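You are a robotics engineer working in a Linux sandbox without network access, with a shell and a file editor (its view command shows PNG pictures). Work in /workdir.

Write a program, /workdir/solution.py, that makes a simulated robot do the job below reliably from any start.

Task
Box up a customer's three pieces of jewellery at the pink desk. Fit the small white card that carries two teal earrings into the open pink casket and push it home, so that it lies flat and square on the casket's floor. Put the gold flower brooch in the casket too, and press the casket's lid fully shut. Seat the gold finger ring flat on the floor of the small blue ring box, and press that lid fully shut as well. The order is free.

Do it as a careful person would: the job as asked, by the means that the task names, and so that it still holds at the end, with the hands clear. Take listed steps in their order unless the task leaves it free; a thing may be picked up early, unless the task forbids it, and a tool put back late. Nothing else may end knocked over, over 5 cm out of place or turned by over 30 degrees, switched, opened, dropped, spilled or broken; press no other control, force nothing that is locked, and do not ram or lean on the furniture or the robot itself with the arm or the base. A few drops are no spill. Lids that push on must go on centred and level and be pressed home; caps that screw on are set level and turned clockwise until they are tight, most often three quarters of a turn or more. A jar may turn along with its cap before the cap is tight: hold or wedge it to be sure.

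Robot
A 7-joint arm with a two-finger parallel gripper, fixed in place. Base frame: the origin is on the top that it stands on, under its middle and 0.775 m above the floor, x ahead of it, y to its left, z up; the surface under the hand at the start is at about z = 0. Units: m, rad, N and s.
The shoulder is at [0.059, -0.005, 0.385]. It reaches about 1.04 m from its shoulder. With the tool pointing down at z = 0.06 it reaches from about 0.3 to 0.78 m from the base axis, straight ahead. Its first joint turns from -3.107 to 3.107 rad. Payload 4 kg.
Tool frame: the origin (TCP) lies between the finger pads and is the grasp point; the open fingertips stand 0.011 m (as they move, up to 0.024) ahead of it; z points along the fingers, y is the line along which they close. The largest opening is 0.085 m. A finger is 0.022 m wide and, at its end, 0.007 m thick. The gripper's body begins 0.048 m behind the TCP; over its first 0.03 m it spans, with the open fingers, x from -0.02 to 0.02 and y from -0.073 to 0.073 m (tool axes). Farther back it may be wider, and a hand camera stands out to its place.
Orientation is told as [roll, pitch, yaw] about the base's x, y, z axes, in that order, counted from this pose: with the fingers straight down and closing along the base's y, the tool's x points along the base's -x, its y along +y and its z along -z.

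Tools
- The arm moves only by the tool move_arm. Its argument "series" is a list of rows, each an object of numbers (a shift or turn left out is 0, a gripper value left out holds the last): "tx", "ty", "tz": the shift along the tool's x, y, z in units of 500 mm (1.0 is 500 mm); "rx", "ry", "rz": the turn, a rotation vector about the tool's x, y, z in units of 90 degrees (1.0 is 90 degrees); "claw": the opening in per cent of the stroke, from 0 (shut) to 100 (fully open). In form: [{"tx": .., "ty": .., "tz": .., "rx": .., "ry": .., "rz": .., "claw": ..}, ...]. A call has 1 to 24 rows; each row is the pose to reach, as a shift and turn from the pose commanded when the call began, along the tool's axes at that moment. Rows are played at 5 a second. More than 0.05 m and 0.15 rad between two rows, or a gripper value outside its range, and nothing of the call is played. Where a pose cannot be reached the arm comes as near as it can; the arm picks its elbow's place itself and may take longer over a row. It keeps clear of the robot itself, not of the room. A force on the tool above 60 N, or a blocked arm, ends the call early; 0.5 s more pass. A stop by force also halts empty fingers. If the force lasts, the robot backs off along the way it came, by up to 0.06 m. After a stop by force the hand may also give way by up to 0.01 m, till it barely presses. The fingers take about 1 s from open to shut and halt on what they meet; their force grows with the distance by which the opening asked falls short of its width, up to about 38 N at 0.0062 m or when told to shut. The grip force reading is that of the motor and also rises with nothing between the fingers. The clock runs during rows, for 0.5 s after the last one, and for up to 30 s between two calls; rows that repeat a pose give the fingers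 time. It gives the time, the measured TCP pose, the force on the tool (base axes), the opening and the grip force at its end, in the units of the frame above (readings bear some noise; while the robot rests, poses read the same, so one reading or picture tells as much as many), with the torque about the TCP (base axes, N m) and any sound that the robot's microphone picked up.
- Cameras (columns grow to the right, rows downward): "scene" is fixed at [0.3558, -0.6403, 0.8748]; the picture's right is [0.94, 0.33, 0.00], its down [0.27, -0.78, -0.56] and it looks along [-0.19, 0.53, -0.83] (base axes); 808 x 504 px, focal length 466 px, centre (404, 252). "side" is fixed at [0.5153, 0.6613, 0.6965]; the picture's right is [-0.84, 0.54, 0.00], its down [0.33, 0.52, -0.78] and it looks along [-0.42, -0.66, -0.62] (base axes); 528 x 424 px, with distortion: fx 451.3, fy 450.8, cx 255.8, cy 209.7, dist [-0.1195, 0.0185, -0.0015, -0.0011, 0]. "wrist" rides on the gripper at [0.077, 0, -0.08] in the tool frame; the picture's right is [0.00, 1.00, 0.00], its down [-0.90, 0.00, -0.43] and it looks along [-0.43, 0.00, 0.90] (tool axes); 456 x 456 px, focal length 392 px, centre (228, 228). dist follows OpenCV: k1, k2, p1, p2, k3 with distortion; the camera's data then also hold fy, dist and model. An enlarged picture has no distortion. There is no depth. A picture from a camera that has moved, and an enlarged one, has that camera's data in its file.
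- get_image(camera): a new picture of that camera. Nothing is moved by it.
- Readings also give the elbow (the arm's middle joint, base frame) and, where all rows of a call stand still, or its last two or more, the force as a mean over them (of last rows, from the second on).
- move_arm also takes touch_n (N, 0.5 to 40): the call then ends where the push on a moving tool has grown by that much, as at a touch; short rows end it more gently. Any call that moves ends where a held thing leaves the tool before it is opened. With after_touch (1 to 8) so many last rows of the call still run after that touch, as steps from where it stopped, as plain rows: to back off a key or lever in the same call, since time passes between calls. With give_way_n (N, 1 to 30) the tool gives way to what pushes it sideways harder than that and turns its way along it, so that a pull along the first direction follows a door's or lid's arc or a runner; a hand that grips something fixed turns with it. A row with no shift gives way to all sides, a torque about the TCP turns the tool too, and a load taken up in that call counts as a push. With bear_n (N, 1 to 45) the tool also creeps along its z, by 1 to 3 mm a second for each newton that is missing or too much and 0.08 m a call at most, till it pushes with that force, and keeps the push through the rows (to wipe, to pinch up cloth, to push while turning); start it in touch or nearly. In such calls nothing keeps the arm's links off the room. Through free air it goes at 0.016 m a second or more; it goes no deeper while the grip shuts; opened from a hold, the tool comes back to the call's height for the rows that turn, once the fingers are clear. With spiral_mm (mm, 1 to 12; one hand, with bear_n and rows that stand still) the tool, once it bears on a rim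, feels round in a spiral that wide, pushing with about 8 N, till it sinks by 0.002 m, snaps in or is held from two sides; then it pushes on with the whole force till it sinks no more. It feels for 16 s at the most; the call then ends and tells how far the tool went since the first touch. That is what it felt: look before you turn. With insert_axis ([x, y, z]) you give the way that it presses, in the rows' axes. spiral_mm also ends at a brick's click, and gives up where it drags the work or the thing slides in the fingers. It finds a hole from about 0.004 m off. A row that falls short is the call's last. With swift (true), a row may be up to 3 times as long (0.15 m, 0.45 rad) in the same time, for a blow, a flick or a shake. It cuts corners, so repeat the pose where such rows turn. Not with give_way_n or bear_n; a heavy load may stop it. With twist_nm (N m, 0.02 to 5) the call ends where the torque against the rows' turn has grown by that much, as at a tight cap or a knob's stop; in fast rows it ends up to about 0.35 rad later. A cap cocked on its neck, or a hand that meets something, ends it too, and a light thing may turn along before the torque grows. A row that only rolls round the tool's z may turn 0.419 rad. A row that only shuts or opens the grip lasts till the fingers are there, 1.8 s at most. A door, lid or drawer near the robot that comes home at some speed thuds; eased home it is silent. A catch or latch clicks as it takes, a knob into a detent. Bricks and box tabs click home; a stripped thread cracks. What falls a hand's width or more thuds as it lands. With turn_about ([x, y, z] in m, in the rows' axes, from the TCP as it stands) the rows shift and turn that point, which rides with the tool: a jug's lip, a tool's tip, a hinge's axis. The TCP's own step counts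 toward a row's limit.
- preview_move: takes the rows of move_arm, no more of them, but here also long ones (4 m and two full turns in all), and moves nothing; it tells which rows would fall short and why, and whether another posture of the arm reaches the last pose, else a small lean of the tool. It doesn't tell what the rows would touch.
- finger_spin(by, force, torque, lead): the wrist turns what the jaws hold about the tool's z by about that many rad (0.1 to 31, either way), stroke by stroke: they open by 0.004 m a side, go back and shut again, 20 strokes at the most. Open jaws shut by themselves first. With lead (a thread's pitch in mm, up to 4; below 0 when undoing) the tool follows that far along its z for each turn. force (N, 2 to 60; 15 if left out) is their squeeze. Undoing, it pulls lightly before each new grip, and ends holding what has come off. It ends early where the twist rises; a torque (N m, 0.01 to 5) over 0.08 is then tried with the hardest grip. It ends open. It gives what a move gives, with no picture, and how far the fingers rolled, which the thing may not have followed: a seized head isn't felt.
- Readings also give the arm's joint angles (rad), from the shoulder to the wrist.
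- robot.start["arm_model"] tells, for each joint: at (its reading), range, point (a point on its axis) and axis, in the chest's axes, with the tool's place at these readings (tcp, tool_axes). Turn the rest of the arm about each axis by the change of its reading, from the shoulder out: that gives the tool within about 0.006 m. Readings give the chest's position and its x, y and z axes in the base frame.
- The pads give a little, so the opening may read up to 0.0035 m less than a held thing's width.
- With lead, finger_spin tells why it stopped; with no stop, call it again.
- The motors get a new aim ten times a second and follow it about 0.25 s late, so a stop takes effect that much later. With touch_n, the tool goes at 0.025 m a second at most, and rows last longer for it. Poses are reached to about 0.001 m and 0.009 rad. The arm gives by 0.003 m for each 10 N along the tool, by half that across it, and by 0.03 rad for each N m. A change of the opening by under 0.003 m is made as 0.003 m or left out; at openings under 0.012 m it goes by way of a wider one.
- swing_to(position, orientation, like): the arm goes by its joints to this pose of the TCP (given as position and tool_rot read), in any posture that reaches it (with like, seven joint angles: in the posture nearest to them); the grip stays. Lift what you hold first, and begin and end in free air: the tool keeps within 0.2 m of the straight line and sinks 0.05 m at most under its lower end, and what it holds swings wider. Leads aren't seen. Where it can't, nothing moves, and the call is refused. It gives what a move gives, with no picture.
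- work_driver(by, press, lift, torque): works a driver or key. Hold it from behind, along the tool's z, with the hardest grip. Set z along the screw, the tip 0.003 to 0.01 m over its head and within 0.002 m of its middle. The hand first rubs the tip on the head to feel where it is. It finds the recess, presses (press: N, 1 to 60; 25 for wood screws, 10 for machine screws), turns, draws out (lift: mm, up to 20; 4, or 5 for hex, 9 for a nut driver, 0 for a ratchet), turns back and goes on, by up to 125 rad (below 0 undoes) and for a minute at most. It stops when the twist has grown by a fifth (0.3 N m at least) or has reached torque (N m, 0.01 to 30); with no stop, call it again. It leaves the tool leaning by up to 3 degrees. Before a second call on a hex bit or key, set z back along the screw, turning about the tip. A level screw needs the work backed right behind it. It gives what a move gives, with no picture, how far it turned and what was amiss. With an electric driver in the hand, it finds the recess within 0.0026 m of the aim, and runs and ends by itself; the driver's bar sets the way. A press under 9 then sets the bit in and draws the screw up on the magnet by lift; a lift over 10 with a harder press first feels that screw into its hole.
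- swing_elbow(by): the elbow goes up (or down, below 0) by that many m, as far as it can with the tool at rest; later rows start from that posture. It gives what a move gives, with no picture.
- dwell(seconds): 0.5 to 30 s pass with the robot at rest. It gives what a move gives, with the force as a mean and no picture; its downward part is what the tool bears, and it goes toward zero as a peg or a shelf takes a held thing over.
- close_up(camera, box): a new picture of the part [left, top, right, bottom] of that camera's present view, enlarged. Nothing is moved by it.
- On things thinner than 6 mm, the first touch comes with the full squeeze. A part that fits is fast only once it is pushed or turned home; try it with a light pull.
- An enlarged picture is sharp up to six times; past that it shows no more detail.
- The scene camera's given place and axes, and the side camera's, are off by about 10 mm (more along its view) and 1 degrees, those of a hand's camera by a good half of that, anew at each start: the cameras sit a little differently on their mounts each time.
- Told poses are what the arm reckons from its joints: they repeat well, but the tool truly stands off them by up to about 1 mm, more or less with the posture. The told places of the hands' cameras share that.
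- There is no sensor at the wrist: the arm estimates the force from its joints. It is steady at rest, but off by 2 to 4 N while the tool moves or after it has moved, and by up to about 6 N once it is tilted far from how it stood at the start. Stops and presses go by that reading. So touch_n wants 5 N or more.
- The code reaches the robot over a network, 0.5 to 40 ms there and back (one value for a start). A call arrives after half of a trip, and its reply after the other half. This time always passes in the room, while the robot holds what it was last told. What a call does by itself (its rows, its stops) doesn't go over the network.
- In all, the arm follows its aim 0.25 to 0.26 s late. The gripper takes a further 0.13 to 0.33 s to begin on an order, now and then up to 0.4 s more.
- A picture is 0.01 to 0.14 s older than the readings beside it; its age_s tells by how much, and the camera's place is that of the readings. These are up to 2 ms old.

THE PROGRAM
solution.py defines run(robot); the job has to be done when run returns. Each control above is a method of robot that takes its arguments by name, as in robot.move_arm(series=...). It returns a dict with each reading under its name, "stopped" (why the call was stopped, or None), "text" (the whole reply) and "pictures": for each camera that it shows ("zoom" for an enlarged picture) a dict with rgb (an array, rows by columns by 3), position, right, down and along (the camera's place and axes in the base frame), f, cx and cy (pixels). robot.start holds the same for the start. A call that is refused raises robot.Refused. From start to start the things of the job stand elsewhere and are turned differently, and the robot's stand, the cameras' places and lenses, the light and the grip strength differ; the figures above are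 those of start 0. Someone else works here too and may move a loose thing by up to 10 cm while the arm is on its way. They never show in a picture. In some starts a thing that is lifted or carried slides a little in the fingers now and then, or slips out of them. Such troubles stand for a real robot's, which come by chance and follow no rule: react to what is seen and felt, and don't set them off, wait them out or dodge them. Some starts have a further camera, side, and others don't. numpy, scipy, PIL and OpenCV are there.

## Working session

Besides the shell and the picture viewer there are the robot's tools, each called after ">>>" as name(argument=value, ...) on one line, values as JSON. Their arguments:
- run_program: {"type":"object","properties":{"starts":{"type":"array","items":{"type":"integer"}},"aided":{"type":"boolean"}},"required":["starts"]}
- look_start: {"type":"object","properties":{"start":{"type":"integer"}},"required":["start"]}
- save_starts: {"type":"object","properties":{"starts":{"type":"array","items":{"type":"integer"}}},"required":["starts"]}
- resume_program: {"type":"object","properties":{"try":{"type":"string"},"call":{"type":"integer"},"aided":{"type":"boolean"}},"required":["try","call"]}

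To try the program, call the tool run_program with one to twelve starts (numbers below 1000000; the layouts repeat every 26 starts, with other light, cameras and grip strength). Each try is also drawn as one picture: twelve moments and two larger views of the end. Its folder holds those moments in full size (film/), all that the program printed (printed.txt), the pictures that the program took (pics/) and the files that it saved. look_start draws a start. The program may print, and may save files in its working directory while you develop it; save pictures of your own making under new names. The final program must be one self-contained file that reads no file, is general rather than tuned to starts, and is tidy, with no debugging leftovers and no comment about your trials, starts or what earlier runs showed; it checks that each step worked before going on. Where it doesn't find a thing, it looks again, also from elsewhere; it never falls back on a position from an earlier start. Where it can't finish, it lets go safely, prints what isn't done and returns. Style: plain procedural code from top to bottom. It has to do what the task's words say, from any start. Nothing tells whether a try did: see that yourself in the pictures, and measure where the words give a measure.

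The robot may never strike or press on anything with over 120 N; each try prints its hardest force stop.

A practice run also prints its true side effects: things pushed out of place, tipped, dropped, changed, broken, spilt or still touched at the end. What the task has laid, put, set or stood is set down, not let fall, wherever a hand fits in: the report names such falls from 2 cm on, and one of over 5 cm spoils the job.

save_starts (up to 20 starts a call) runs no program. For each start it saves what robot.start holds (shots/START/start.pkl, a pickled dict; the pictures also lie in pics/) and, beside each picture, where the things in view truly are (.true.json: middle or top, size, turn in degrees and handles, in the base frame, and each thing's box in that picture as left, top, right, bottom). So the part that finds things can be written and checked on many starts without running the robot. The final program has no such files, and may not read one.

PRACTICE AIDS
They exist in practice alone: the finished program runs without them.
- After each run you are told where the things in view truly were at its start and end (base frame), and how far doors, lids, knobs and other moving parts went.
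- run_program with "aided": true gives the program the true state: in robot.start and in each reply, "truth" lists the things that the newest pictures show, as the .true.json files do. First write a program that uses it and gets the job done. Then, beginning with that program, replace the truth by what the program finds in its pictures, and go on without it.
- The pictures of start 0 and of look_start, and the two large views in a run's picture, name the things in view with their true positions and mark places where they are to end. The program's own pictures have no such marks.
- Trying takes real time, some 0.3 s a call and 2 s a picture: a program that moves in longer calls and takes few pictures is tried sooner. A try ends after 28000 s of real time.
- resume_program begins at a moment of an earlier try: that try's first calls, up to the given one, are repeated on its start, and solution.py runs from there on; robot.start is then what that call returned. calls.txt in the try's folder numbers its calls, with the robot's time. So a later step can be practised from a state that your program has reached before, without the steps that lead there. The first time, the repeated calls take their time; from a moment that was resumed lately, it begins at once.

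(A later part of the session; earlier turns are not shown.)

```bash
cd /workdir; cat src/c_map.py src/d_move.py
```

```text
# -------------------------------------------------------------------------------- free space

def bare_desk(job, view):
    """The pixels that show smooth pink desk, rather than clutter, a box or the robot."""
    shades = shades_of(view)
    light, red, blue = (cv2.GaussianBlur(shades, (0, 0), 0.8) - DESK_TINT).transpose(2, 0, 1)
    grain = cv2.blur(abs(shades[..., 0] - cv2.GaussianBlur(shades[..., 0], (0, 0), 2)), (5, 5))
    rich = red > np.where(view.rgb[..., 0] > 248, -0.3, -0.13)
    bare = rich & (red < 0.25) & (abs(blue + 0.02) < 0.1) & (light > -1.5) & (grain < 0.04)
    rows, columns = bare.shape
    pixels = lattice(np.arange(1.5, rows, 4), np.arange(1.5, columns, 4))[:, ::-1]
    rays = np.c_[(pixels - view.centre) / view.focal, np.ones(len(pixels))] @ view.axes.T
    ground = view.eye - rays * view.eye[2] / np.minimum(rays[:, 2:], -0.2)
    covered = hidden(ground, view.eye, solids(job) + view.blocks) | (rays[:, 2] > -0.2)
    covered = cv2.dilate(covered.reshape(-1, len(np.arange(1.5, columns, 4))).astype(np.uint8), None)
    bare &= cv2.resize(covered, (columns, rows)) == 0
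    return cv2.morphologyEx(bare.astype(np.float32), cv2.MORPH_OPEN, np.ones((5, 5), np.uint8))


def carve(job, view):
    """Lower the map wherever this view looks through to the bare desk."""
    bare = bare_desk(job, view)
    for z in np.arange(0, min(MAP_TOP, view.eye[2] - 0.05), 0.006):
        through = from_above(view, bare, (-MAP_HALF, -MAP_HALF), CELL, MAP_SIZE, z) > 0.9
        job.carved[through & (job.carved > z)] = z


def recarve(job):
    job.carved = np.full((MAP_SIZE, MAP_SIZE), MAP_TOP, np.float32)
    for view in job.views:
        carve(job, view)


def cells_of(points):
    index = np.clip(np.round((points[..., :2] + MAP_HALF) / CELL).astype(int), 0, MAP_SIZE - 1)
    return index[..., 0], index[..., 1]


def bare_share(job, centre, radius):
    """How much of a circle on the desk has been seen bare."""
    return np.mean(job.carved[cells_of(circle(radius, 0, 24)[:, :2] + centre[:2])] == 0)


def disc(radius):
    """The map's cells within this radius, as a kernel."""
    return cv2.getStructuringElement(cv2.MORPH_ELLIPSE, (2 * round(radius / CELL) + 1,) * 2)


def update_heights(job):
    """The desk's extent, and the clutter's greatest height within each of MAP_RADII of each cell."""
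    bare = cv2.morphologyEx((job.carved == 0).astype(np.uint8), cv2.MORPH_OPEN, np.ones((4, 4), np.uint8))
    parts = ndimage.label(cv2.dilate(bare, np.ones((5, 5), np.uint8)))[0] * bare
    largest = parts == np.bincount(parts[parts > 0]).argmax()
    corners = cv2.boxPoints(cv2.minAreaRect(cv2.findNonZero(largest.astype(np.uint8))))
    job.desk = cv2.fillConvexPoly(np.zeros_like(bare), corners.round().astype(np.int32), 1) > 0
    # The desk's edge is curved, so what is unseen along it counts only as part of something farther in.
    within = cv2.erode(job.desk.astype(np.uint8), disc(EDGE_BAND))
    clutter = np.minimum(job.carved, cv2.dilate(job.carved * within, disc(EDGE_BAND + 2 * CELL)))
    # What has not been seen is taller far away, and empty only off the desk's edge by the arm or by a piece.
    steps = CELL * np.arange(MAP_SIZE) - MAP_HALF
    far = np.hypot(steps[:, None] - ARM_AXIS[0], steps - ARM_AXIS[1]) > 0.55
    for _, pose in (job.last_seen[name] for name in PIECES if name in job.last_seen):
        far &= job.desk | (np.hypot(steps[:, None] - pose[0], steps - pose[1]) > 0.2)
    heights = np.where(job.desk, clutter, far * job.carved) * (1 + 0.5 * far.astype(np.float32))
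    known = [((*STAND[0][0][:2], 0), np.add(STAND[0][1][:2], 0.008))]
    for name, pose in job.poses.items():
        if name in BOXES:
            behind = 0.4 * BOXES[name].half[0] + BOXES[name].lid
            middle = placed(np.array([[behind / 2, 0, 0]]), pose)[0]
            known.append(((*middle[:2], pose[2]), BOXES[name].half + [behind / 2 + 0.008, 0.008]))
        else:
            known.append((pose, PIECES[name].half + 0.008))
    for pose, (x, y) in known:
        corners = placed(np.array([[x, y, 0], [-x, y, 0], [-x, -y, 0], [x, -y, 0]]), pose)
        cv2.fillConvexPoly(heights, np.stack(cells_of(corners)[::-1], -1).astype(np.int32), 0)
    heights = cv2.morphologyEx(heights, cv2.MORPH_OPEN, np.ones((3, 3), np.uint8))
    job.heights = [cv2.dilate(heights, disc(radius)) for radius in MAP_RADII]


def held_corners(held):
    """Points round the piece in the fingers, in the tool frame."""
    level = placed(rim_of(held.name), (0, 0, held.turned)) + held.offset
    return level @ held.lean


def hand_shape(opening, held=None):
    """Points on the outside of the hand in the tool frame, each followed by the margin it wants."""
    inner, tip = opening / 2, fingertip(opening)
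    knuckle = np.array([0.061, -0.0635]) + opening / STROKE * np.array([0.007, -0.0235])
    finger = np.array([[PAD_HALF, inner, tip, 0.003],
                       [PAD_HALF, inner + PAD_THICK, tip, 0.003],
                       [PAD_HALF, inner + PAD_THICK, tip - 0.0062, 0.003],
                       [0.0075, inner + 0.0135, tip - 0.0062, 0.003],
                       [0.0075, inner + 0.0135, tip - 0.034, 0.004],
                       [0.0135, inner + 0.031, tip - 0.048, 0.008],
                       [0.0135, *knuckle, 0.010],
                       [0.0195, 0.0375, -0.1, 0.010]])
    profile = np.vstack([finger[:3], *[np.linspace(a, b, 3, endpoint=False) for a, b in zip(finger[3:], finger[4:])],
                         np.linspace(finger[2], [PAD_HALF, inner + PAD_THICK, tip - 0.0375, 0.004], 4)[1:],
                         np.linspace([0.0195, inner + 0.007, tip - 0.04, 0.006], [0.0195, 0.013, -0.078, 0.01], 3)])
    parts = [profile * [x, y, 1, 1] for x in (-1, 0, 1) for y in (-1, 1)]
    bulky = [circle(0.0375, z, 12) for z in (-0.078, -0.105, -0.13)]
    bulky += [circle(0.046, z, 12) for z in (-0.155, -0.19, -0.23, -0.27)]
    bulky.append(LENS + lattice([-0.021, 0, 0.021], [-0.021, 0, 0.021], [-0.025, 0.005]) @ LENS_AXES.T)
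    bulky.append(lattice([0.08], [-0.045, 0, 0.045], [-0.15, -0.2]))
    bulky.append(lattice([-0.05, -0.063], [-0.019, 0, 0.019], [-0.083, -0.12]))
    parts += [np.c_[points, np.full(len(points), 0.012)] for points in bulky]
    if held:
        corners = held_corners(held)
        parts.append(np.c_[corners, np.full(len(corners), 0.003)])
    return np.vstack(parts)


def hand_blocks(job):
    """What the fingers and the piece in them hide from the wrist camera, as (centre, axes, half size)."""
    inner, tip = job.opening / 2, fingertip(job.opening)
    finger = [((0, inner + 0.0032, tip - 0.019), (0.0115, 0.004, 0.0195)),
              ((0, inner + 0.008, tip - 0.025), (0.008, 0.007, 0.0195)),
              ((0, inner + 0.018, tip - 0.058), (0.02, 0.018, 0.022))]
    blocks = [(job.tcp + job.tool @ np.multiply(centre, [1, sign, 1]), job.tool, np.array(half))
              for centre, half in finger for sign in (-1, 1)]
    if job.held:
        base, pose = held_pose(job)
        half = np.r_[PIECES[job.held.name].half + 0.003, 0.0003]
        blocks.append((np.r_[pose[:2], base], turn('z', pose[2]), half))
    return blocks


def crowding(job, tcps, tools, shape, room=0.0, without=None):
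    """How far the hand intrudes on its margins at each pose: 0 is clear, 1 is touching."""
    points = (tcps[..., None, :] + shape[:, :3] @ np.swapaxes(tools, -1, -2)).astype(np.float32)
    cells = cells_of(points)
    gap = np.full(points.shape[:-1], 1.0)
    for radius, heights in zip(MAP_RADII, job.heights):
        top = heights[cells]
        gap = np.minimum(gap, np.where(top > 0, np.hypot(radius, np.maximum(points[..., 2] - top, 0)), 1))
    margins = shape[:, 3] + room
    for centre, axes, half in solids(job, without):
        bounds = abs(axes) @ half + margins.max()
        near = np.all([abs(points[..., k] - centre[k]) < bounds[k] for k in range(3)], 0)
        beyond = abs((points[near] - centre) @ axes) - half
        distance = np.linalg.norm(np.maximum(beyond, 0), axis=1) + np.minimum(beyond.max(1), 0)
        gap[near] = np.minimum(gap[near], distance)
    intrusion = np.maximum(1 - gap / margins, 0) ** 2
    return intrusion.max(-1) + 5 * intrusion.mean(-1)


# ------------------------------------------------------------------------------------ moving

def attitude(heading, pitch, roll):
    """Tool axes with the camera towards the heading; a positive pitch lifts the camera's side."""
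    return turn('z', np.add(heading, np.pi)) @ FINGERS_DOWN @ turn('y', pitch) @ turn('x', roll)


def angle_between(tools, other):
    return np.arccos(np.clip(((tools * other).sum((-1, -2)) - 1) / 2, -1, 1))


def posture(tcps, tools):
    """Tool poses as the arm takes them: the wrist's radius and azimuth, height, twist and lean."""
    wrist = tcps[..., :2] - WRIST_BACK * tools[..., :2, 2] - ARM_AXIS
    azimuth = np.arctan2(wrist[..., 1], wrist[..., 0])
    local = turn('z', -azimuth) @ tools
    x, z = local[..., 0], local[..., 2]
    level = x + x[..., 2:] / (1 - z[..., 2:]) * (z - UP)
    twist = np.arctan2(level[..., 1], level[..., 0])
    return np.stack([np.linalg.norm(wrist, axis=-1), azimuth, tcps[..., 2], twist, z[..., 0], z[..., 1]], -1)


def tool_poses(postures):
    radius, azimuth, height, twist, outward, across = postures.T
    z = np.c_[outward, across, -np.sqrt(1 - outward ** 2 - across ** 2)]
    level = np.c_[np.cos(twist), np.sin(twist), 0 * twist]
    x = level - (level * z).sum(1, keepdims=True) / (1 - z[:, 2:]) * (z - UP)
    tools = turn('z', azimuth) @ np.stack([x, np.cross(z, x), z], -1)
    wrist = ARM_AXIS + radius[:, None] * np.c_[np.cos(azimuth), np.sin(azimuth)]
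    return np.c_[wrist + WRIST_BACK * tools[:, :2, 2], height], tools


def tool_pose(values):
    tcps, tools = tool_poses(np.array([values]))
    return tcps[0], tools[0]


def farthest(height):
    """The wrist's greatest radius with the TCP at this height."""
    return np.sqrt(WRIST_REACH ** 2 - (height + WRIST_BACK - SHOULDER_HEIGHT) ** 2)


def lowest(tools, opening):
    """How far the lowest corner of the pads lies under the TCP."""
    corners = lattice([-PAD_HALF, PAD_HALF], np.array([-1, 1]) * (opening / 2 + PAD_THICK), [fingertip(opening)])
    return -(tools[..., 2, :] @ corners.T).min(-1)


def shut_fingers(tools, way):
    """Where the TCP is from the lower front edge of the shut fingers as they push this level way."""
    front = abs(way @ tools)[:, :2] @ [PAD_HALF, PAD_THICK]
    return np.outer(lowest(tools, 0), UP) - np.outer(front, way) - fingertip(0) * tools[:, :, 2] * [1, 1, 0]


def held_pose(job):
    """The height and the pose of the piece in the fingers, as far as they are known."""
    level = job.tool @ job.held.lean.T
    middle = job.tcp + level @ job.held.offset
    return middle[2], np.r_[middle[:2], np.arctan2(level[1, 0], level[0, 0]) + job.held.turned]


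def note(job, reply):
    """Keep the robot's newest readings."""
    job.tcp = np.array(reply['position'], float)
    job.tool = Rotation.from_euler('xyz', reply['tool_rot']).as_matrix() @ FINGERS_DOWN
    job.opening = min(max(reply['gripper_width'], 0.0), STROKE)
    job.joints = np.array(reply['joint angles'], float)
    return reply.get('stopped')


def command(job, control, **arguments):
    """Give the robot one order; gives the reason if it was stopped on the way."""
    try:
        stopped = note(job, getattr(job.robot, control)(**arguments))
    except job.robot.Refused as refusal:
        raise Trouble(f'{control} was refused: {refusal}')
    if stopped and job.held:
        note(job, job.robot.dwell(seconds=0.6))
    if job.held and job.opening < 0.003:
        name = job.held.name
        job.last_seen[name] = 0.0, held_pose(job)[1]
        job.held = job.chosen = None
        raise Trouble(f'the {name} slipped out of the fingers')
    return stopped


def rows_for(job, tcps, tools):
    """Poses as the rows of a move from where the tool is."""
    shifts = (tcps - job.tcp) @ job.tool / 0.5
    turns = Rotation.from_matrix(job.tool.T @ tools).as_rotvec() / (np.pi / 2)
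    return [dict(zip(('tx', 'ty', 'tz', 'rx', 'ry', 'rz'), row)) for row in np.c_[shifts, turns].tolist()]


def can_reach(job, tcp, tool):
    """Whether some posture of the arm takes this pose without meeting the robot's own body."""
    reply = job.robot.preview_move(series=rows_for(job, tcp[None], tool[None]))
    return 'no clear posture' not in reply['text']


def play(job, tcps, tools, **options):
    """Move through these poses; gives the reason if the move was stopped on the way."""
    for first in range(0, len(tcps), 24):
        rows = rows_for(job, tcps[first:first + 24], tools[first:first + 24])
        stopped = command(job, 'move_arm', series=rows, **options)
        if stopped:
            return stopped
    return None


def straight(job, tcp, tool, step=0.02, **options):
    swing = Rotation.from_matrix(job.tool.T @ tool).as_rotvec()
    count = int(max(np.linalg.norm(tcp - job.tcp) / step, np.linalg.norm(swing) / 0.08)) + 1
    shares = np.linspace(0, 1, count + 1)[1:, None]
    return play(job, job.tcp + shares * (tcp - job.tcp),
                job.tool @ Rotation.from_rotvec(shares * swing).as_matrix(), **options)


def feel(job, tcp, tool, step=0.001, force=6):
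    """Go straight towards a pose; tells whether something firm was met on the way."""
    while straight(job, tcp, tool, step, touch_n=force):
        stop = job.tcp
        if np.linalg.norm(tcp - stop) < 0.0015:
            return False
        probe = stop + (tcp - stop) * min(1, 0.005 / np.linalg.norm(tcp - stop))
        if straight(job, probe, tool, 0.001, touch_n=force) and np.linalg.norm(job.tcp - stop) < 0.0015:
            return True
    return False


def set_fingers(job, opening):
    if abs(opening - job.opening) > 0.002:
        command(job, 'move_arm', series=[{'claw': 100 * min(opening / STROKE, 1)}])


def glide(start, end, step):
    """Poses between two postures, no farther apart than the step."""
    tcps, tools = tool_poses(np.linspace(start, end, 9))
    shifts, turns = np.linalg.norm(np.diff(tcps, axis=0), axis=1), angle_between(tools[1:], tools[:-1])
    longest = max(shifts.max(), turns.max() / 3.3)
    return tool_poses(np.linspace(start, end, int(8 * longest / step) + 2)[1:])


def within_reach(values):
    """The posture nearest to this one that the arm may take."""
    radius, azimuth, height = values[:3]
    return np.r_[np.clip(radius, WRIST_NEAREST, farthest(height)), min(azimuth, MAX_AZIMUTH), values[2:]]


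def drawn_back(tcp, tool, height):
    """The posture reached by drawing the tool back along its axis to this height."""
    return within_reach(posture(tcp + tool[:, 2] * max(height - tcp[2], 0) / tool[2, 2], tool))


def exposure(job, tcps):
    """How badly the piece in the fingers would fall at each of these places: least from low over bare desk."""
    reach = max(PIECES[job.held.name].half) + 0.012
    under = cells_of(tcps[:, None] + circle(reach, 0, 8))
    bare = (job.heights[0][under] == 0).all(1)
    for box in BOXES.keys() & job.poses.keys():
        bare &= ~inside(job, box, tcps, -reach - WALL)
    return (tcps[:, 2] - fingertip(job.opening)) * np.where(bare, 1, 5) + 4 * (~job.desk[under]).mean(1) ** 2


def round_about(values, radii):
    """A posture, and others level with it on circles of these radii."""
    offsets = np.vstack([np.zeros(3), *[circle(radius, 0, 12) for radius in radii]])
    return [within_reach(values + [outward, across / values[0], 0, 0, 0, 0]) for outward, across, _ in offsets]


def way_to(job, tcp, tool):
    """Postures that lead up, across and down to a pose; a piece is kept low and turned over bare desk."""
    start, end = posture(job.tcp, job.tool), posture(tcp, tool)
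    low = min(job.tcp[2], tcp[2])
    if not job.held:
        low = min(0.22, low + 0.8 * max(np.linalg.norm(tcp - job.tcp) + 0.1 * abs(end[3] - start[3]) - 0.02, 0))
    shape = hand_shape(job.opening, job.held)
    radii = [0.095, 0.19] if job.held else []

    def leg(first, last):
        tcps, tools = glide(first, last, 0.015)
        crowded = crowding(job, tcps, tools, shape, room=0.01).max()
        return crowded + (0.02 * exposure(job, tcps).sum() if job.held else 0)

    least, way = np.inf, None
    for height in np.arange(low, max(low, 1.5 * MAP_TOP) + 0.03, 0.015):
        if 2 * height >= least:
            break
        rise, fall = drawn_back(job.tcp, job.tool, height), drawn_back(tcp, tool, height)
        leavings = [(leg(rise, spot), spot) for spot in round_about(rise, radii)]
        comings = [(leg(spot, fall), spot) for spot in round_about(fall, radii[:1])]
        pairs = [(2 * height + a + b, away, beside) for a, away in leavings for b, beside in comings]
        pairs.sort(key=lambda pair: pair[0] + 0.1 * np.linalg.norm((pair[1] - pair[2])[:2] * [1, pair[1][0]]))
        for cost, away, beside in pairs[:20]:
            cost += leg(away, beside) if cost < least else 0
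            if cost < least:
                least, way = cost, [rise, away, beside, fall, end]
    return way


def cross(job, tcp, tool):
    """Go to a pose by a way that is clear."""
    for goal in way_to(job, tcp, tool):
        here = posture(job.tcp, job.tool)
        if abs(goal - here)[:3].max() > 0.004 or abs(goal - here).max() > 0.02:
            sinking = goal[2] < min(here[2] - 0.004, 0.2)
            stopped = play(job, *glide(here, goal, 0.016 if sinking else 0.028 if job.held else 0.036))
            if stopped:
                raise Trouble(f'the arm was stopped: {stopped}')
        if abs(job.joints[2]) > 0.8 and abs(job.joints[1]) > 0.3:
            command(job, 'swing_elbow', by=0.3)
        if np.linalg.norm(tool_pose(goal)[0] - job.tcp) > 0.03:
            raise FellShort('the arm fell short of its way')


def arm_pose(job, joints):
    """The TCP and the tool's axes at these joint angles."""
    arm = job.robot.start['arm_model']
    tcp, tool = np.array(arm['tcp']), np.transpose(arm['tool_axes'])
    for point, axis, angle in reversed(list(zip(arm['point'], arm['axis'], joints - arm['at']))):
        swing = Rotation.from_rotvec(np.multiply(axis, angle)).as_matrix()
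        tcp, tool = point + swing @ (tcp - point), swing @ tool
    return tcp + job.robot.start['chest position'], tool


def unwind(job):
    """In the free air by the arm, bring the joints to a plain posture: elbow up, nothing flipped over."""
    _, azimuth, _, twist = posture(job.tcp, job.tool)[:4]
    plain = np.array([azimuth, 0.15, 0, 2.2, 0, 0.6, np.clip(twist, -MAX_TWIST, MAX_TWIST)])
    with suppress(FellShort):
        cross(job, *arm_pose(job, plain))
    for joints in np.linspace(job.joints, plain, int(abs(plain - job.joints).max()) + 2)[1:]:
        tcp, tool = arm_pose(job, joints)
        if crowding(job, tcp, tool, hand_shape(job.opening, job.held)) > 1:
            raise Trouble('there is no room to unwind the arm')
        orientation = Rotation.from_matrix(tool @ FINGERS_DOWN).as_euler('xyz')
        command(job, 'swing_to', position=tcp.tolist(), orientation=orientation.tolist(), like=joints.tolist())


def travel(job, tcp, tool):
    """Go to a pose, first unwinding the arm if a joint might run out of range on the way."""
    twist = posture(tcp, tool)[3] - posture(job.tcp, job.tool)[3]
    wound_up = abs(job.joints[6] + twist) > 3.0 and abs(twist) > 0.3
    if abs(job.joints[2]) > 2.0 or wound_up and (abs(job.joints[4]) > 1.2 or not job.held):
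        unwind(job)
    cross(job, tcp, tool)
    for _ in range(3):
        off = np.linalg.norm(tcp - job.tcp) + 0.1 * angle_between(tool, job.tool)
        if off < 0.0025 or straight(job, tcp, tool):
            break
    if off > 0.005:
        unwind(job)
        raise Trouble('the arm could not reach its pose')


def choose(job, tools, routes, costs, shape, without=None):
    """The option that is within reach, clear of its surroundings and cheapest: (cost, index)."""
    radius, azimuth, height, twist = np.moveaxis(posture(routes, tools[:, None])[..., :4], -1, 0)
    reachable = (radius >= WRIST_NEAREST) & (radius < farthest(height)) \
        & (azimuth < MAX_AZIMUTH) & (abs(twist) < MAX_TWIST)
    costs = costs + 0.3 * ramp(abs(twist[:, 0]), 2.0, MAX_TWIST)
    costs = costs + 0.05 * abs(twist[:, 0] - posture(job.tcp, job.tool)[3])
    for tool in job.tried:
        costs = costs + ramp(angle_between(tools, tool), 0.5, 0.0)
    order = np.argsort(costs)
    order = order[reachable.all(1)[order] & np.isfinite(costs[order])]
    best = np.inf, None
    for first in range(0, len(order), 16):
        batch = order[first:first + 16]
        if costs[batch[0]] >= best[0]:
            break
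        stations = np.concatenate([routes[batch], (routes[batch, 1:] + routes[batch, :-1]) / 2], 1)
        totals = costs[batch] + 6 * crowding(job, stations, tools[batch, None], shape, without=without).max(1)
        if totals.min() < best[0]:
            best = totals.min(), batch[totals.argmin()]
    return best


def tightness(job, tools, routes, costs, shape):
    """How crowded the best of these routes is at its worst."""
    index = choose(job, tools, routes, costs, shape)[1]
    return np.inf if index is None else crowding(job, routes[index], tools[index], shape).max()


def choose_route(job, tools, routes, costs, shape, without):
    """The index of the best route whose lowest point the arm can take."""
    costs = costs.copy()
    for _ in range(40):
        index = choose(job, tools, routes, costs, shape, without)[1]
        if index is None:
            break
        if can_reach(job, min(routes[index], key=lambda tcp: tcp[2]) - 0.005 * UP, tools[index]):
            return index
        costs[index] = np.inf
    raise Trouble('no way of holding the hand is within reach')


def line_up(job, options, opening, look, without=None):
    """Go to the start of the best route and look again there, until the route holds good."""
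    for _ in range(4):
        tools, routes, costs = options()
        index = choose_route(job, tools, routes, costs, hand_shape(opening, job.held), without)
        job.chosen = tools[index]
        travel(job, routes[index, 0], tools[index])
        if not job.held:
            set_fingers(job, opening)
        look()
        tool, route = (values[index] for values in options()[:2])
        if np.linalg.norm(route[0] - job.tcp) < 0.006 and angle_between(tool, job.tool) < 0.1:
            straight(job, route[0], tool)
            return route, tool
    raise Trouble('things did not stay where they were seen')
```

```bash
cd /workdir; cat src/e_find.py
```

```text
# ----------------------------------------------------------------------------------- finding

def wide_view(job):
    picture = job.robot.get_image(camera='wrist')['pictures']['wrist']
    return correct(make_view(picture, hand_blocks(job), job.cast), job.fix)


def keep_view(job):
    """Take a whole picture, keep it for searching and add it to the map."""
    job.views.append(wide_view(job))
    carve(job, job.views[-1])
    del job.views[:-MAX_VIEWS]


def close_view(job, points):
    """An enlarged picture of the part of the wrist camera's view that holds these points."""
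    first = job.views[0]
    lens = Record(eye=job.tcp + job.tool @ LENS, axes=job.tool @ LENS_AXES, focal=first.focal, centre=first.centre)
    pixels = project(correct(lens, job.fix), points)
    limit = min(first.rgb.shape[:2])
    size = int(np.clip(np.ptp(pixels, axis=0).max(), limit / 5, limit))
    left, top = np.clip((pixels.min(0) + pixels.max(0) - size) / 2, 0, limit - size).astype(int).tolist()
    picture = job.robot.close_up(camera='wrist', box=[left, top, left + size, top + size])['pictures']['zoom']
    return correct(make_view(picture, hand_blocks(job), job.cast), job.fix)


def survey(job):
    """Look over the desk, in two rings round the arm, for as far as the desk goes."""
    start = posture(job.tcp, job.tool)
    start[2] = max(start[2], 0.33)
    straight(job, *tool_pose(start))
    set_fingers(job, 0.07)
    twist = 0.6 if job.views else 0.0
    rings = (0.25, 0.31, 0.26, 0.28, 0.12), (0.33, 0.34, 0.44, 0.50, 0.06)
    spots = [(np.array([radius, azimuth, height, twist, np.sin(pitch), 0]),
              ARM_AXIS + seen * np.array([np.cos(azimuth), np.sin(azimuth)]), around)
             for radius, height, pitch, seen, around in rings
             for azimuth in MAX_AZIMUTH - 0.02 - np.radians(np.arange(0, 260, 32))]
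    near = list(range(len(spots) // 2))
    while near:
        index = min(near, key=lambda k: abs(spots[k][0] - posture(job.tcp, job.tool))[[0, 1, 0]].sum())
        travel(job, *tool_pose(spots.pop(index)[0]))
        job.views.append(wide_view(job))
        job.cast = colour_cast(job.views)
        for view in job.views:
            view.cast = job.cast
        carve(job, job.views[-1])
        near = [k for k, (_, seen, around) in enumerate(spots)
                if max(bare_share(job, seen, 0.06), bare_share(job, seen, around)) > 0.12 or len(job.views) < 3]
    job.fix = calibrate(job.views, job.opening)
    for view in job.views:
        correct(view, job.fix)
    recarve(job)
    update_heights(job)


def look_at(job, target, distance, aim):
    """Bring the camera as nearly over a point as it can be, with the point aim off the tool's axis."""
    heading, pitch, roll = lattice(np.radians(np.arange(0, 360, 15)), aim + np.radians([-30, -20, -10, 0, 10, 20]),
                                   np.radians([-25, -12, 0, 12, 25])).T
    tools = attitude(heading, pitch, roll)
    rays = tools @ [-np.sin(aim), 0, np.cos(aim)]
    eyes = target - distance * rays
    blocked = hidden(target + 0.03 * UP, eyes, solids(job)[:len(STAND)])
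    costs = 8 * (1 + rays[:, 2]) + 0.5 * roll ** 2 + 3 * blocked
    for eye in job.looked_from:
        costs += ramp(np.linalg.norm(eyes - eye, axis=1), 0.1, 0.0)
    tcps = eyes - tools @ LENS
    cost, index = choose(job, tools, tcps[:, None], costs, hand_shape(job.opening, job.held))
    if cost > 8:
        return False
    travel(job, tcps[index], tools[index])
    job.looked_from.append(eyes[index])
    keep_view(job)
    return True


def extent(name, pose, base, slack):
    """Points that bound a thing and the slack round it."""
    if name in PIECES:
        return circle(max(PIECES[name].half) * 1.3 + slack, base, 8) + [*pose[:2], 0]
    box = BOXES[name]
    reach = max(box.half) + slack
    return np.vstack([circle(1.3 * reach, 0, 8), circle(reach, box.rim + 2 * box.half[0], 8)]) + [*pose[:2], 0]


def fit_box(job, name, view, score, pose):
    """A box's pose by its edges, as (score, pose); where it was last seen wins a near tie with a new place."""
    last = job.last_seen.get(name)
    # The edges fit just as well back to front, and the card may lie across them.
    back_to_front = last and np.cos(pose[2] - last[1][2]) < -0.9
    blocks = list(view.blocks)
    if 'card' in job.poses:
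        base, card = job.last_seen['card']
        blocks.append((np.r_[card[:2], base + 0.01], turn('z', card[2]), np.r_[PIECES['card'].half + 0.005, 0.01]))
    guesses = [(pose, 0.13 if back_to_front else 0.03)] if score >= SEEN else []
    fits = []
    for guess, handicap in guesses + ([(last[1], 0.0)] if last else []):
        fitted, crisp = fit_edges(view, name, guess, blocks + box_solids(name, guess, LID_OPEN))
        fits.append((crisp - handicap, fitted))
    return max(fits, key=lambda fit: fit[0], default=(0.0, pose))


def settle(job, name, base, pose):
    """Note where a thing lies."""
    job.poses[name] = pose
    job.last_seen[name] = base, pose
    update_heights(job)


def confirm(job, name, pose, base):
    """Look closely for a thing near a pose from where the camera is, and note where it lies."""
    slack = 0.045 if name == 'casket' else 0.02
    view = close_view(job, extent(name, pose, base, slack))
    cell = 0.0004 if name in PIECES and PIECES[name].round else 0.001
    score, pose = scan(view, name, pose, slack, base, cell)[0]
    if name in BOXES:
        score, pose = fit_box(job, name, view, score, pose)
    elif level_under(job, name, pose) != base:
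        base = level_under(job, name, pose)
        score, pose = scan(view, name, pose, slack / 2, base, cell)[0]
    if score < SEEN or name in PIECES and not base and cuts_into_box(job, name, pose):
        return False
    if name == 'card':
        pose = fit_edges(view, name, pose, view.blocks + solids(job), base)[0]
    settle(job, name, base, pose)
    return True


def sightings(job, name):
    """Where the kept views may show a thing, on the desk or in an open box: (score, base, pose)."""
    found = []
    for view in job.views:
        if name not in view.peaks:
            ahead = view.axes[:, 2] / min(view.axes[2, 2], -0.5)
            peaks = scan(view, name, view.eye - ahead * view.eye[2], 0.7 * view.eye[2])
            view.peaks[name] = [(score, 0.0, pose) for score, pose in peaks]
            for box in open_boxes(job) if name in PIECES else []:
                score, pose = scan(view, name, job.poses[box], max(BOXES[box].half), BOXES[box].floor)[0]
                if inside(job, box, pose):
                    view.peaks[name].append((score + 0.2, BOXES[box].floor, pose))
        found += view.peaks[name]
    radius = 1.3 * max((BOXES.get(name) or PIECES[name]).half) + 0.015
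    return [(score * (1 if base else ramp(bare_share(job, pose, radius), 0.0, 0.4)), base, pose)
            for score, base, pose in found
            if job.desk[cells_of(circle(0.04, 0) + pose)].any() and np.linalg.norm(pose[:2] - ARM_AXIS) < 0.68]


def find(job, name, looks=30):
    """Find a thing: try where it was last, then its likeliest sightings, then look from elsewhere."""
    job.poses.pop(name, None)
    job.veiled.discard(name)
    job.looked_from = []
    last = job.last_seen.get(name)
    origin = last[1][:2] if last else job.tcp[:2]
    places = [place for place in lattice(*[np.arange(-0.72, 0.73, 0.12)] * 2)
              if np.linalg.norm(place - ARM_AXIS) < 0.52 and bare_share(job, place, 0.05) > 0.3]
    places.sort(key=lambda place: np.linalg.norm(place - origin))
    places = [job.poses[box][:2] for box in open_boxes(job) if not last] + places
    rejected = []
    for _ in range(looks):
        leads = [(2.0, *last)] if last and not rejected else sightings(job, name)
        leads = [lead for lead in leads if lead[0] > LIKELY and sum(
            np.linalg.norm(lead[2][:2] - spot) < 0.015 for spot in rejected) < (2 if lead[0] > 0.7 else 1)]
        if leads:
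            _, base, pose = max(leads, key=lambda lead: lead[0])
            distance, aim = (0.36, 0.16) if job.held else (0.33, 0.26)
            if look_at(job, np.r_[pose[:2], base], distance, aim) and confirm(job, name, pose, base):
                return
            rejected.append(pose[:2])
        elif places:
            look_at(job, np.r_[places.pop(0), 0], 0.36, 0.3)
        else:
            break
    raise Missing(f'the {name} was not found')


def colour_cloud(job, name, views):
    """The points in space near a piece's last place that all these views show in its colour."""
    x, y = job.last_seen[name][1][:2]
    steps = np.arange(-0.1, 0.1, 0.002)
    points = lattice(x + steps, y + steps, np.arange(0.002, 0.05, 0.002))
    cells = cells_of(points)
    points = points[job.desk[cells] & (job.heights[1][cells] == 0)]
    masks = [cv2.dilate(colours_of(view)[PIECES[name].colour], None) > 0.5 for view in views]
    shown = np.array([ndimage.map_coordinates(mask, project(view, points).T[::-1], order=0)
                      for view, mask in zip(views, masks)])
    points, shown = points[shown.sum(0) >= 2], shown[:, shown.sum(0) >= 2]
    keep = np.all([seen | hidden(points, view.eye, solids(job) + view.blocks) for view, seen in zip(views, shown)], 0)
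    # The hinges and the other pieces are gold too.
    for other, pose in job.poses.items():
        if other in BOXES:
            off_hinge = abs(relative(points, pose) - [BOXES[other].half[0], 0])
            keep &= (off_hinge > [0.005, BOXES[other].half[1]]).any(1)
        else:
            keep &= (abs(relative(points, pose)) > PIECES[other].half + 0.003).any(1)
    return points[keep]


def sight_askew(job, name):
    """Look from three sides for a piece that doesn't lie flat; gives the points that belong to it."""
    target = np.r_[job.last_seen[name][1][:2], 0.02]
    job.looked_from = []
    views = [job.views[-1] for _ in range(3) if look_at(job, target, 0.3, 0.26)]
    points = colour_cloud(job, name, views) if len(views) > 1 else []
    if len(points) < 30:
        raise Missing(f'the {name} was not found askew either')
    spots = KDTree(points[:, :2])
    radius = min(PIECES[name].half) + 0.003
    middle = points[spots.query_ball_point(points[:, :2], radius, return_length=True).argmax()]
    for _ in range(3):
        near = points[spots.query_ball_point(middle[:2], radius)]
        middle = near.mean(0)
    return near


def follow_box(job, name):
    """Settle a box's pose on its edges as the camera sees them now; tells whether they were there."""
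    pose = job.poses[name]
    view = close_view(job, placed(outline(name)[0] * [1.3, 1.3, 1], pose))
    fitted, crisp = fit_edges(view, name, pose, view.blocks + solids(job))
    if crisp < 0.5 or np.linalg.norm(fitted[:2] - pose[:2]) > 0.006:
        return False
    job.poses[name] = fitted
    job.last_seen[name] = 0.0, fitted
    return True


def refresh(job, name):
    """Measure a thing again from where the camera is; if it can't be seen there, find it.

    A thing that then turns out not to have moved is only veiled from here, and keeps its pose.
    """
    base, pose = job.last_seen[name]
    seen = confirm(job, name, pose, base) if name in PIECES else follow_box(job, name)
    if not seen and name not in job.veiled:
        keep_view(job)
        find(job, name)
        if np.linalg.norm(job.poses[name][:2] - pose[:2]) < 0.005:
            job.veiled.add(name)


def refresh_held_card(job):
    """Measure how the card sits in the fingers."""
    base, pose = held_pose(job)
    view = wide_view(job)
    fitted, crisp = fit_edges(view, 'card', pose, view.blocks[:-1], base, (0.003, 0.003, 0.08))
    if crisp > 0.8:
        job.held.offset[:2] += (fitted - pose)[:2] @ turn('z', pose[2] - job.held.turned)[:2, :2]
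        job.held.turned += fitted[2] - pose[2]


def refresh_held_ring(job):
    """Measure how far along the pads the ring sits, from the two arcs that show between them."""
    base, pose = held_pose(job)
    view = wide_view(job)
    gold = colours_of(view)['gold']
    shifts = np.linspace(-0.015, 0.015, 61)
    centres = np.c_[placed(np.outer(shifts, [1, 0, 0]), pose)[:, :2], 0 * shifts + pose[2]]

    def arc(radius, z, middle):
        points = placed(circle(radius, base + z, 7, middle - 0.6, middle + 0.8), centres)
        return sample(gold, project(view, points)).mean(1)

    near = arc(0.0102, 0.003, 0) - arc(0.0135, 0.0, 0)
    far = arc(0.0088, 0.005, np.pi) - arc(0.0135, 0.006, np.pi)
    scores = np.minimum(near, far)
    if scores.max() > 0.3:
        job.held.offset[0] += shifts[scores > 0.8 * scores.max()].mean()
```

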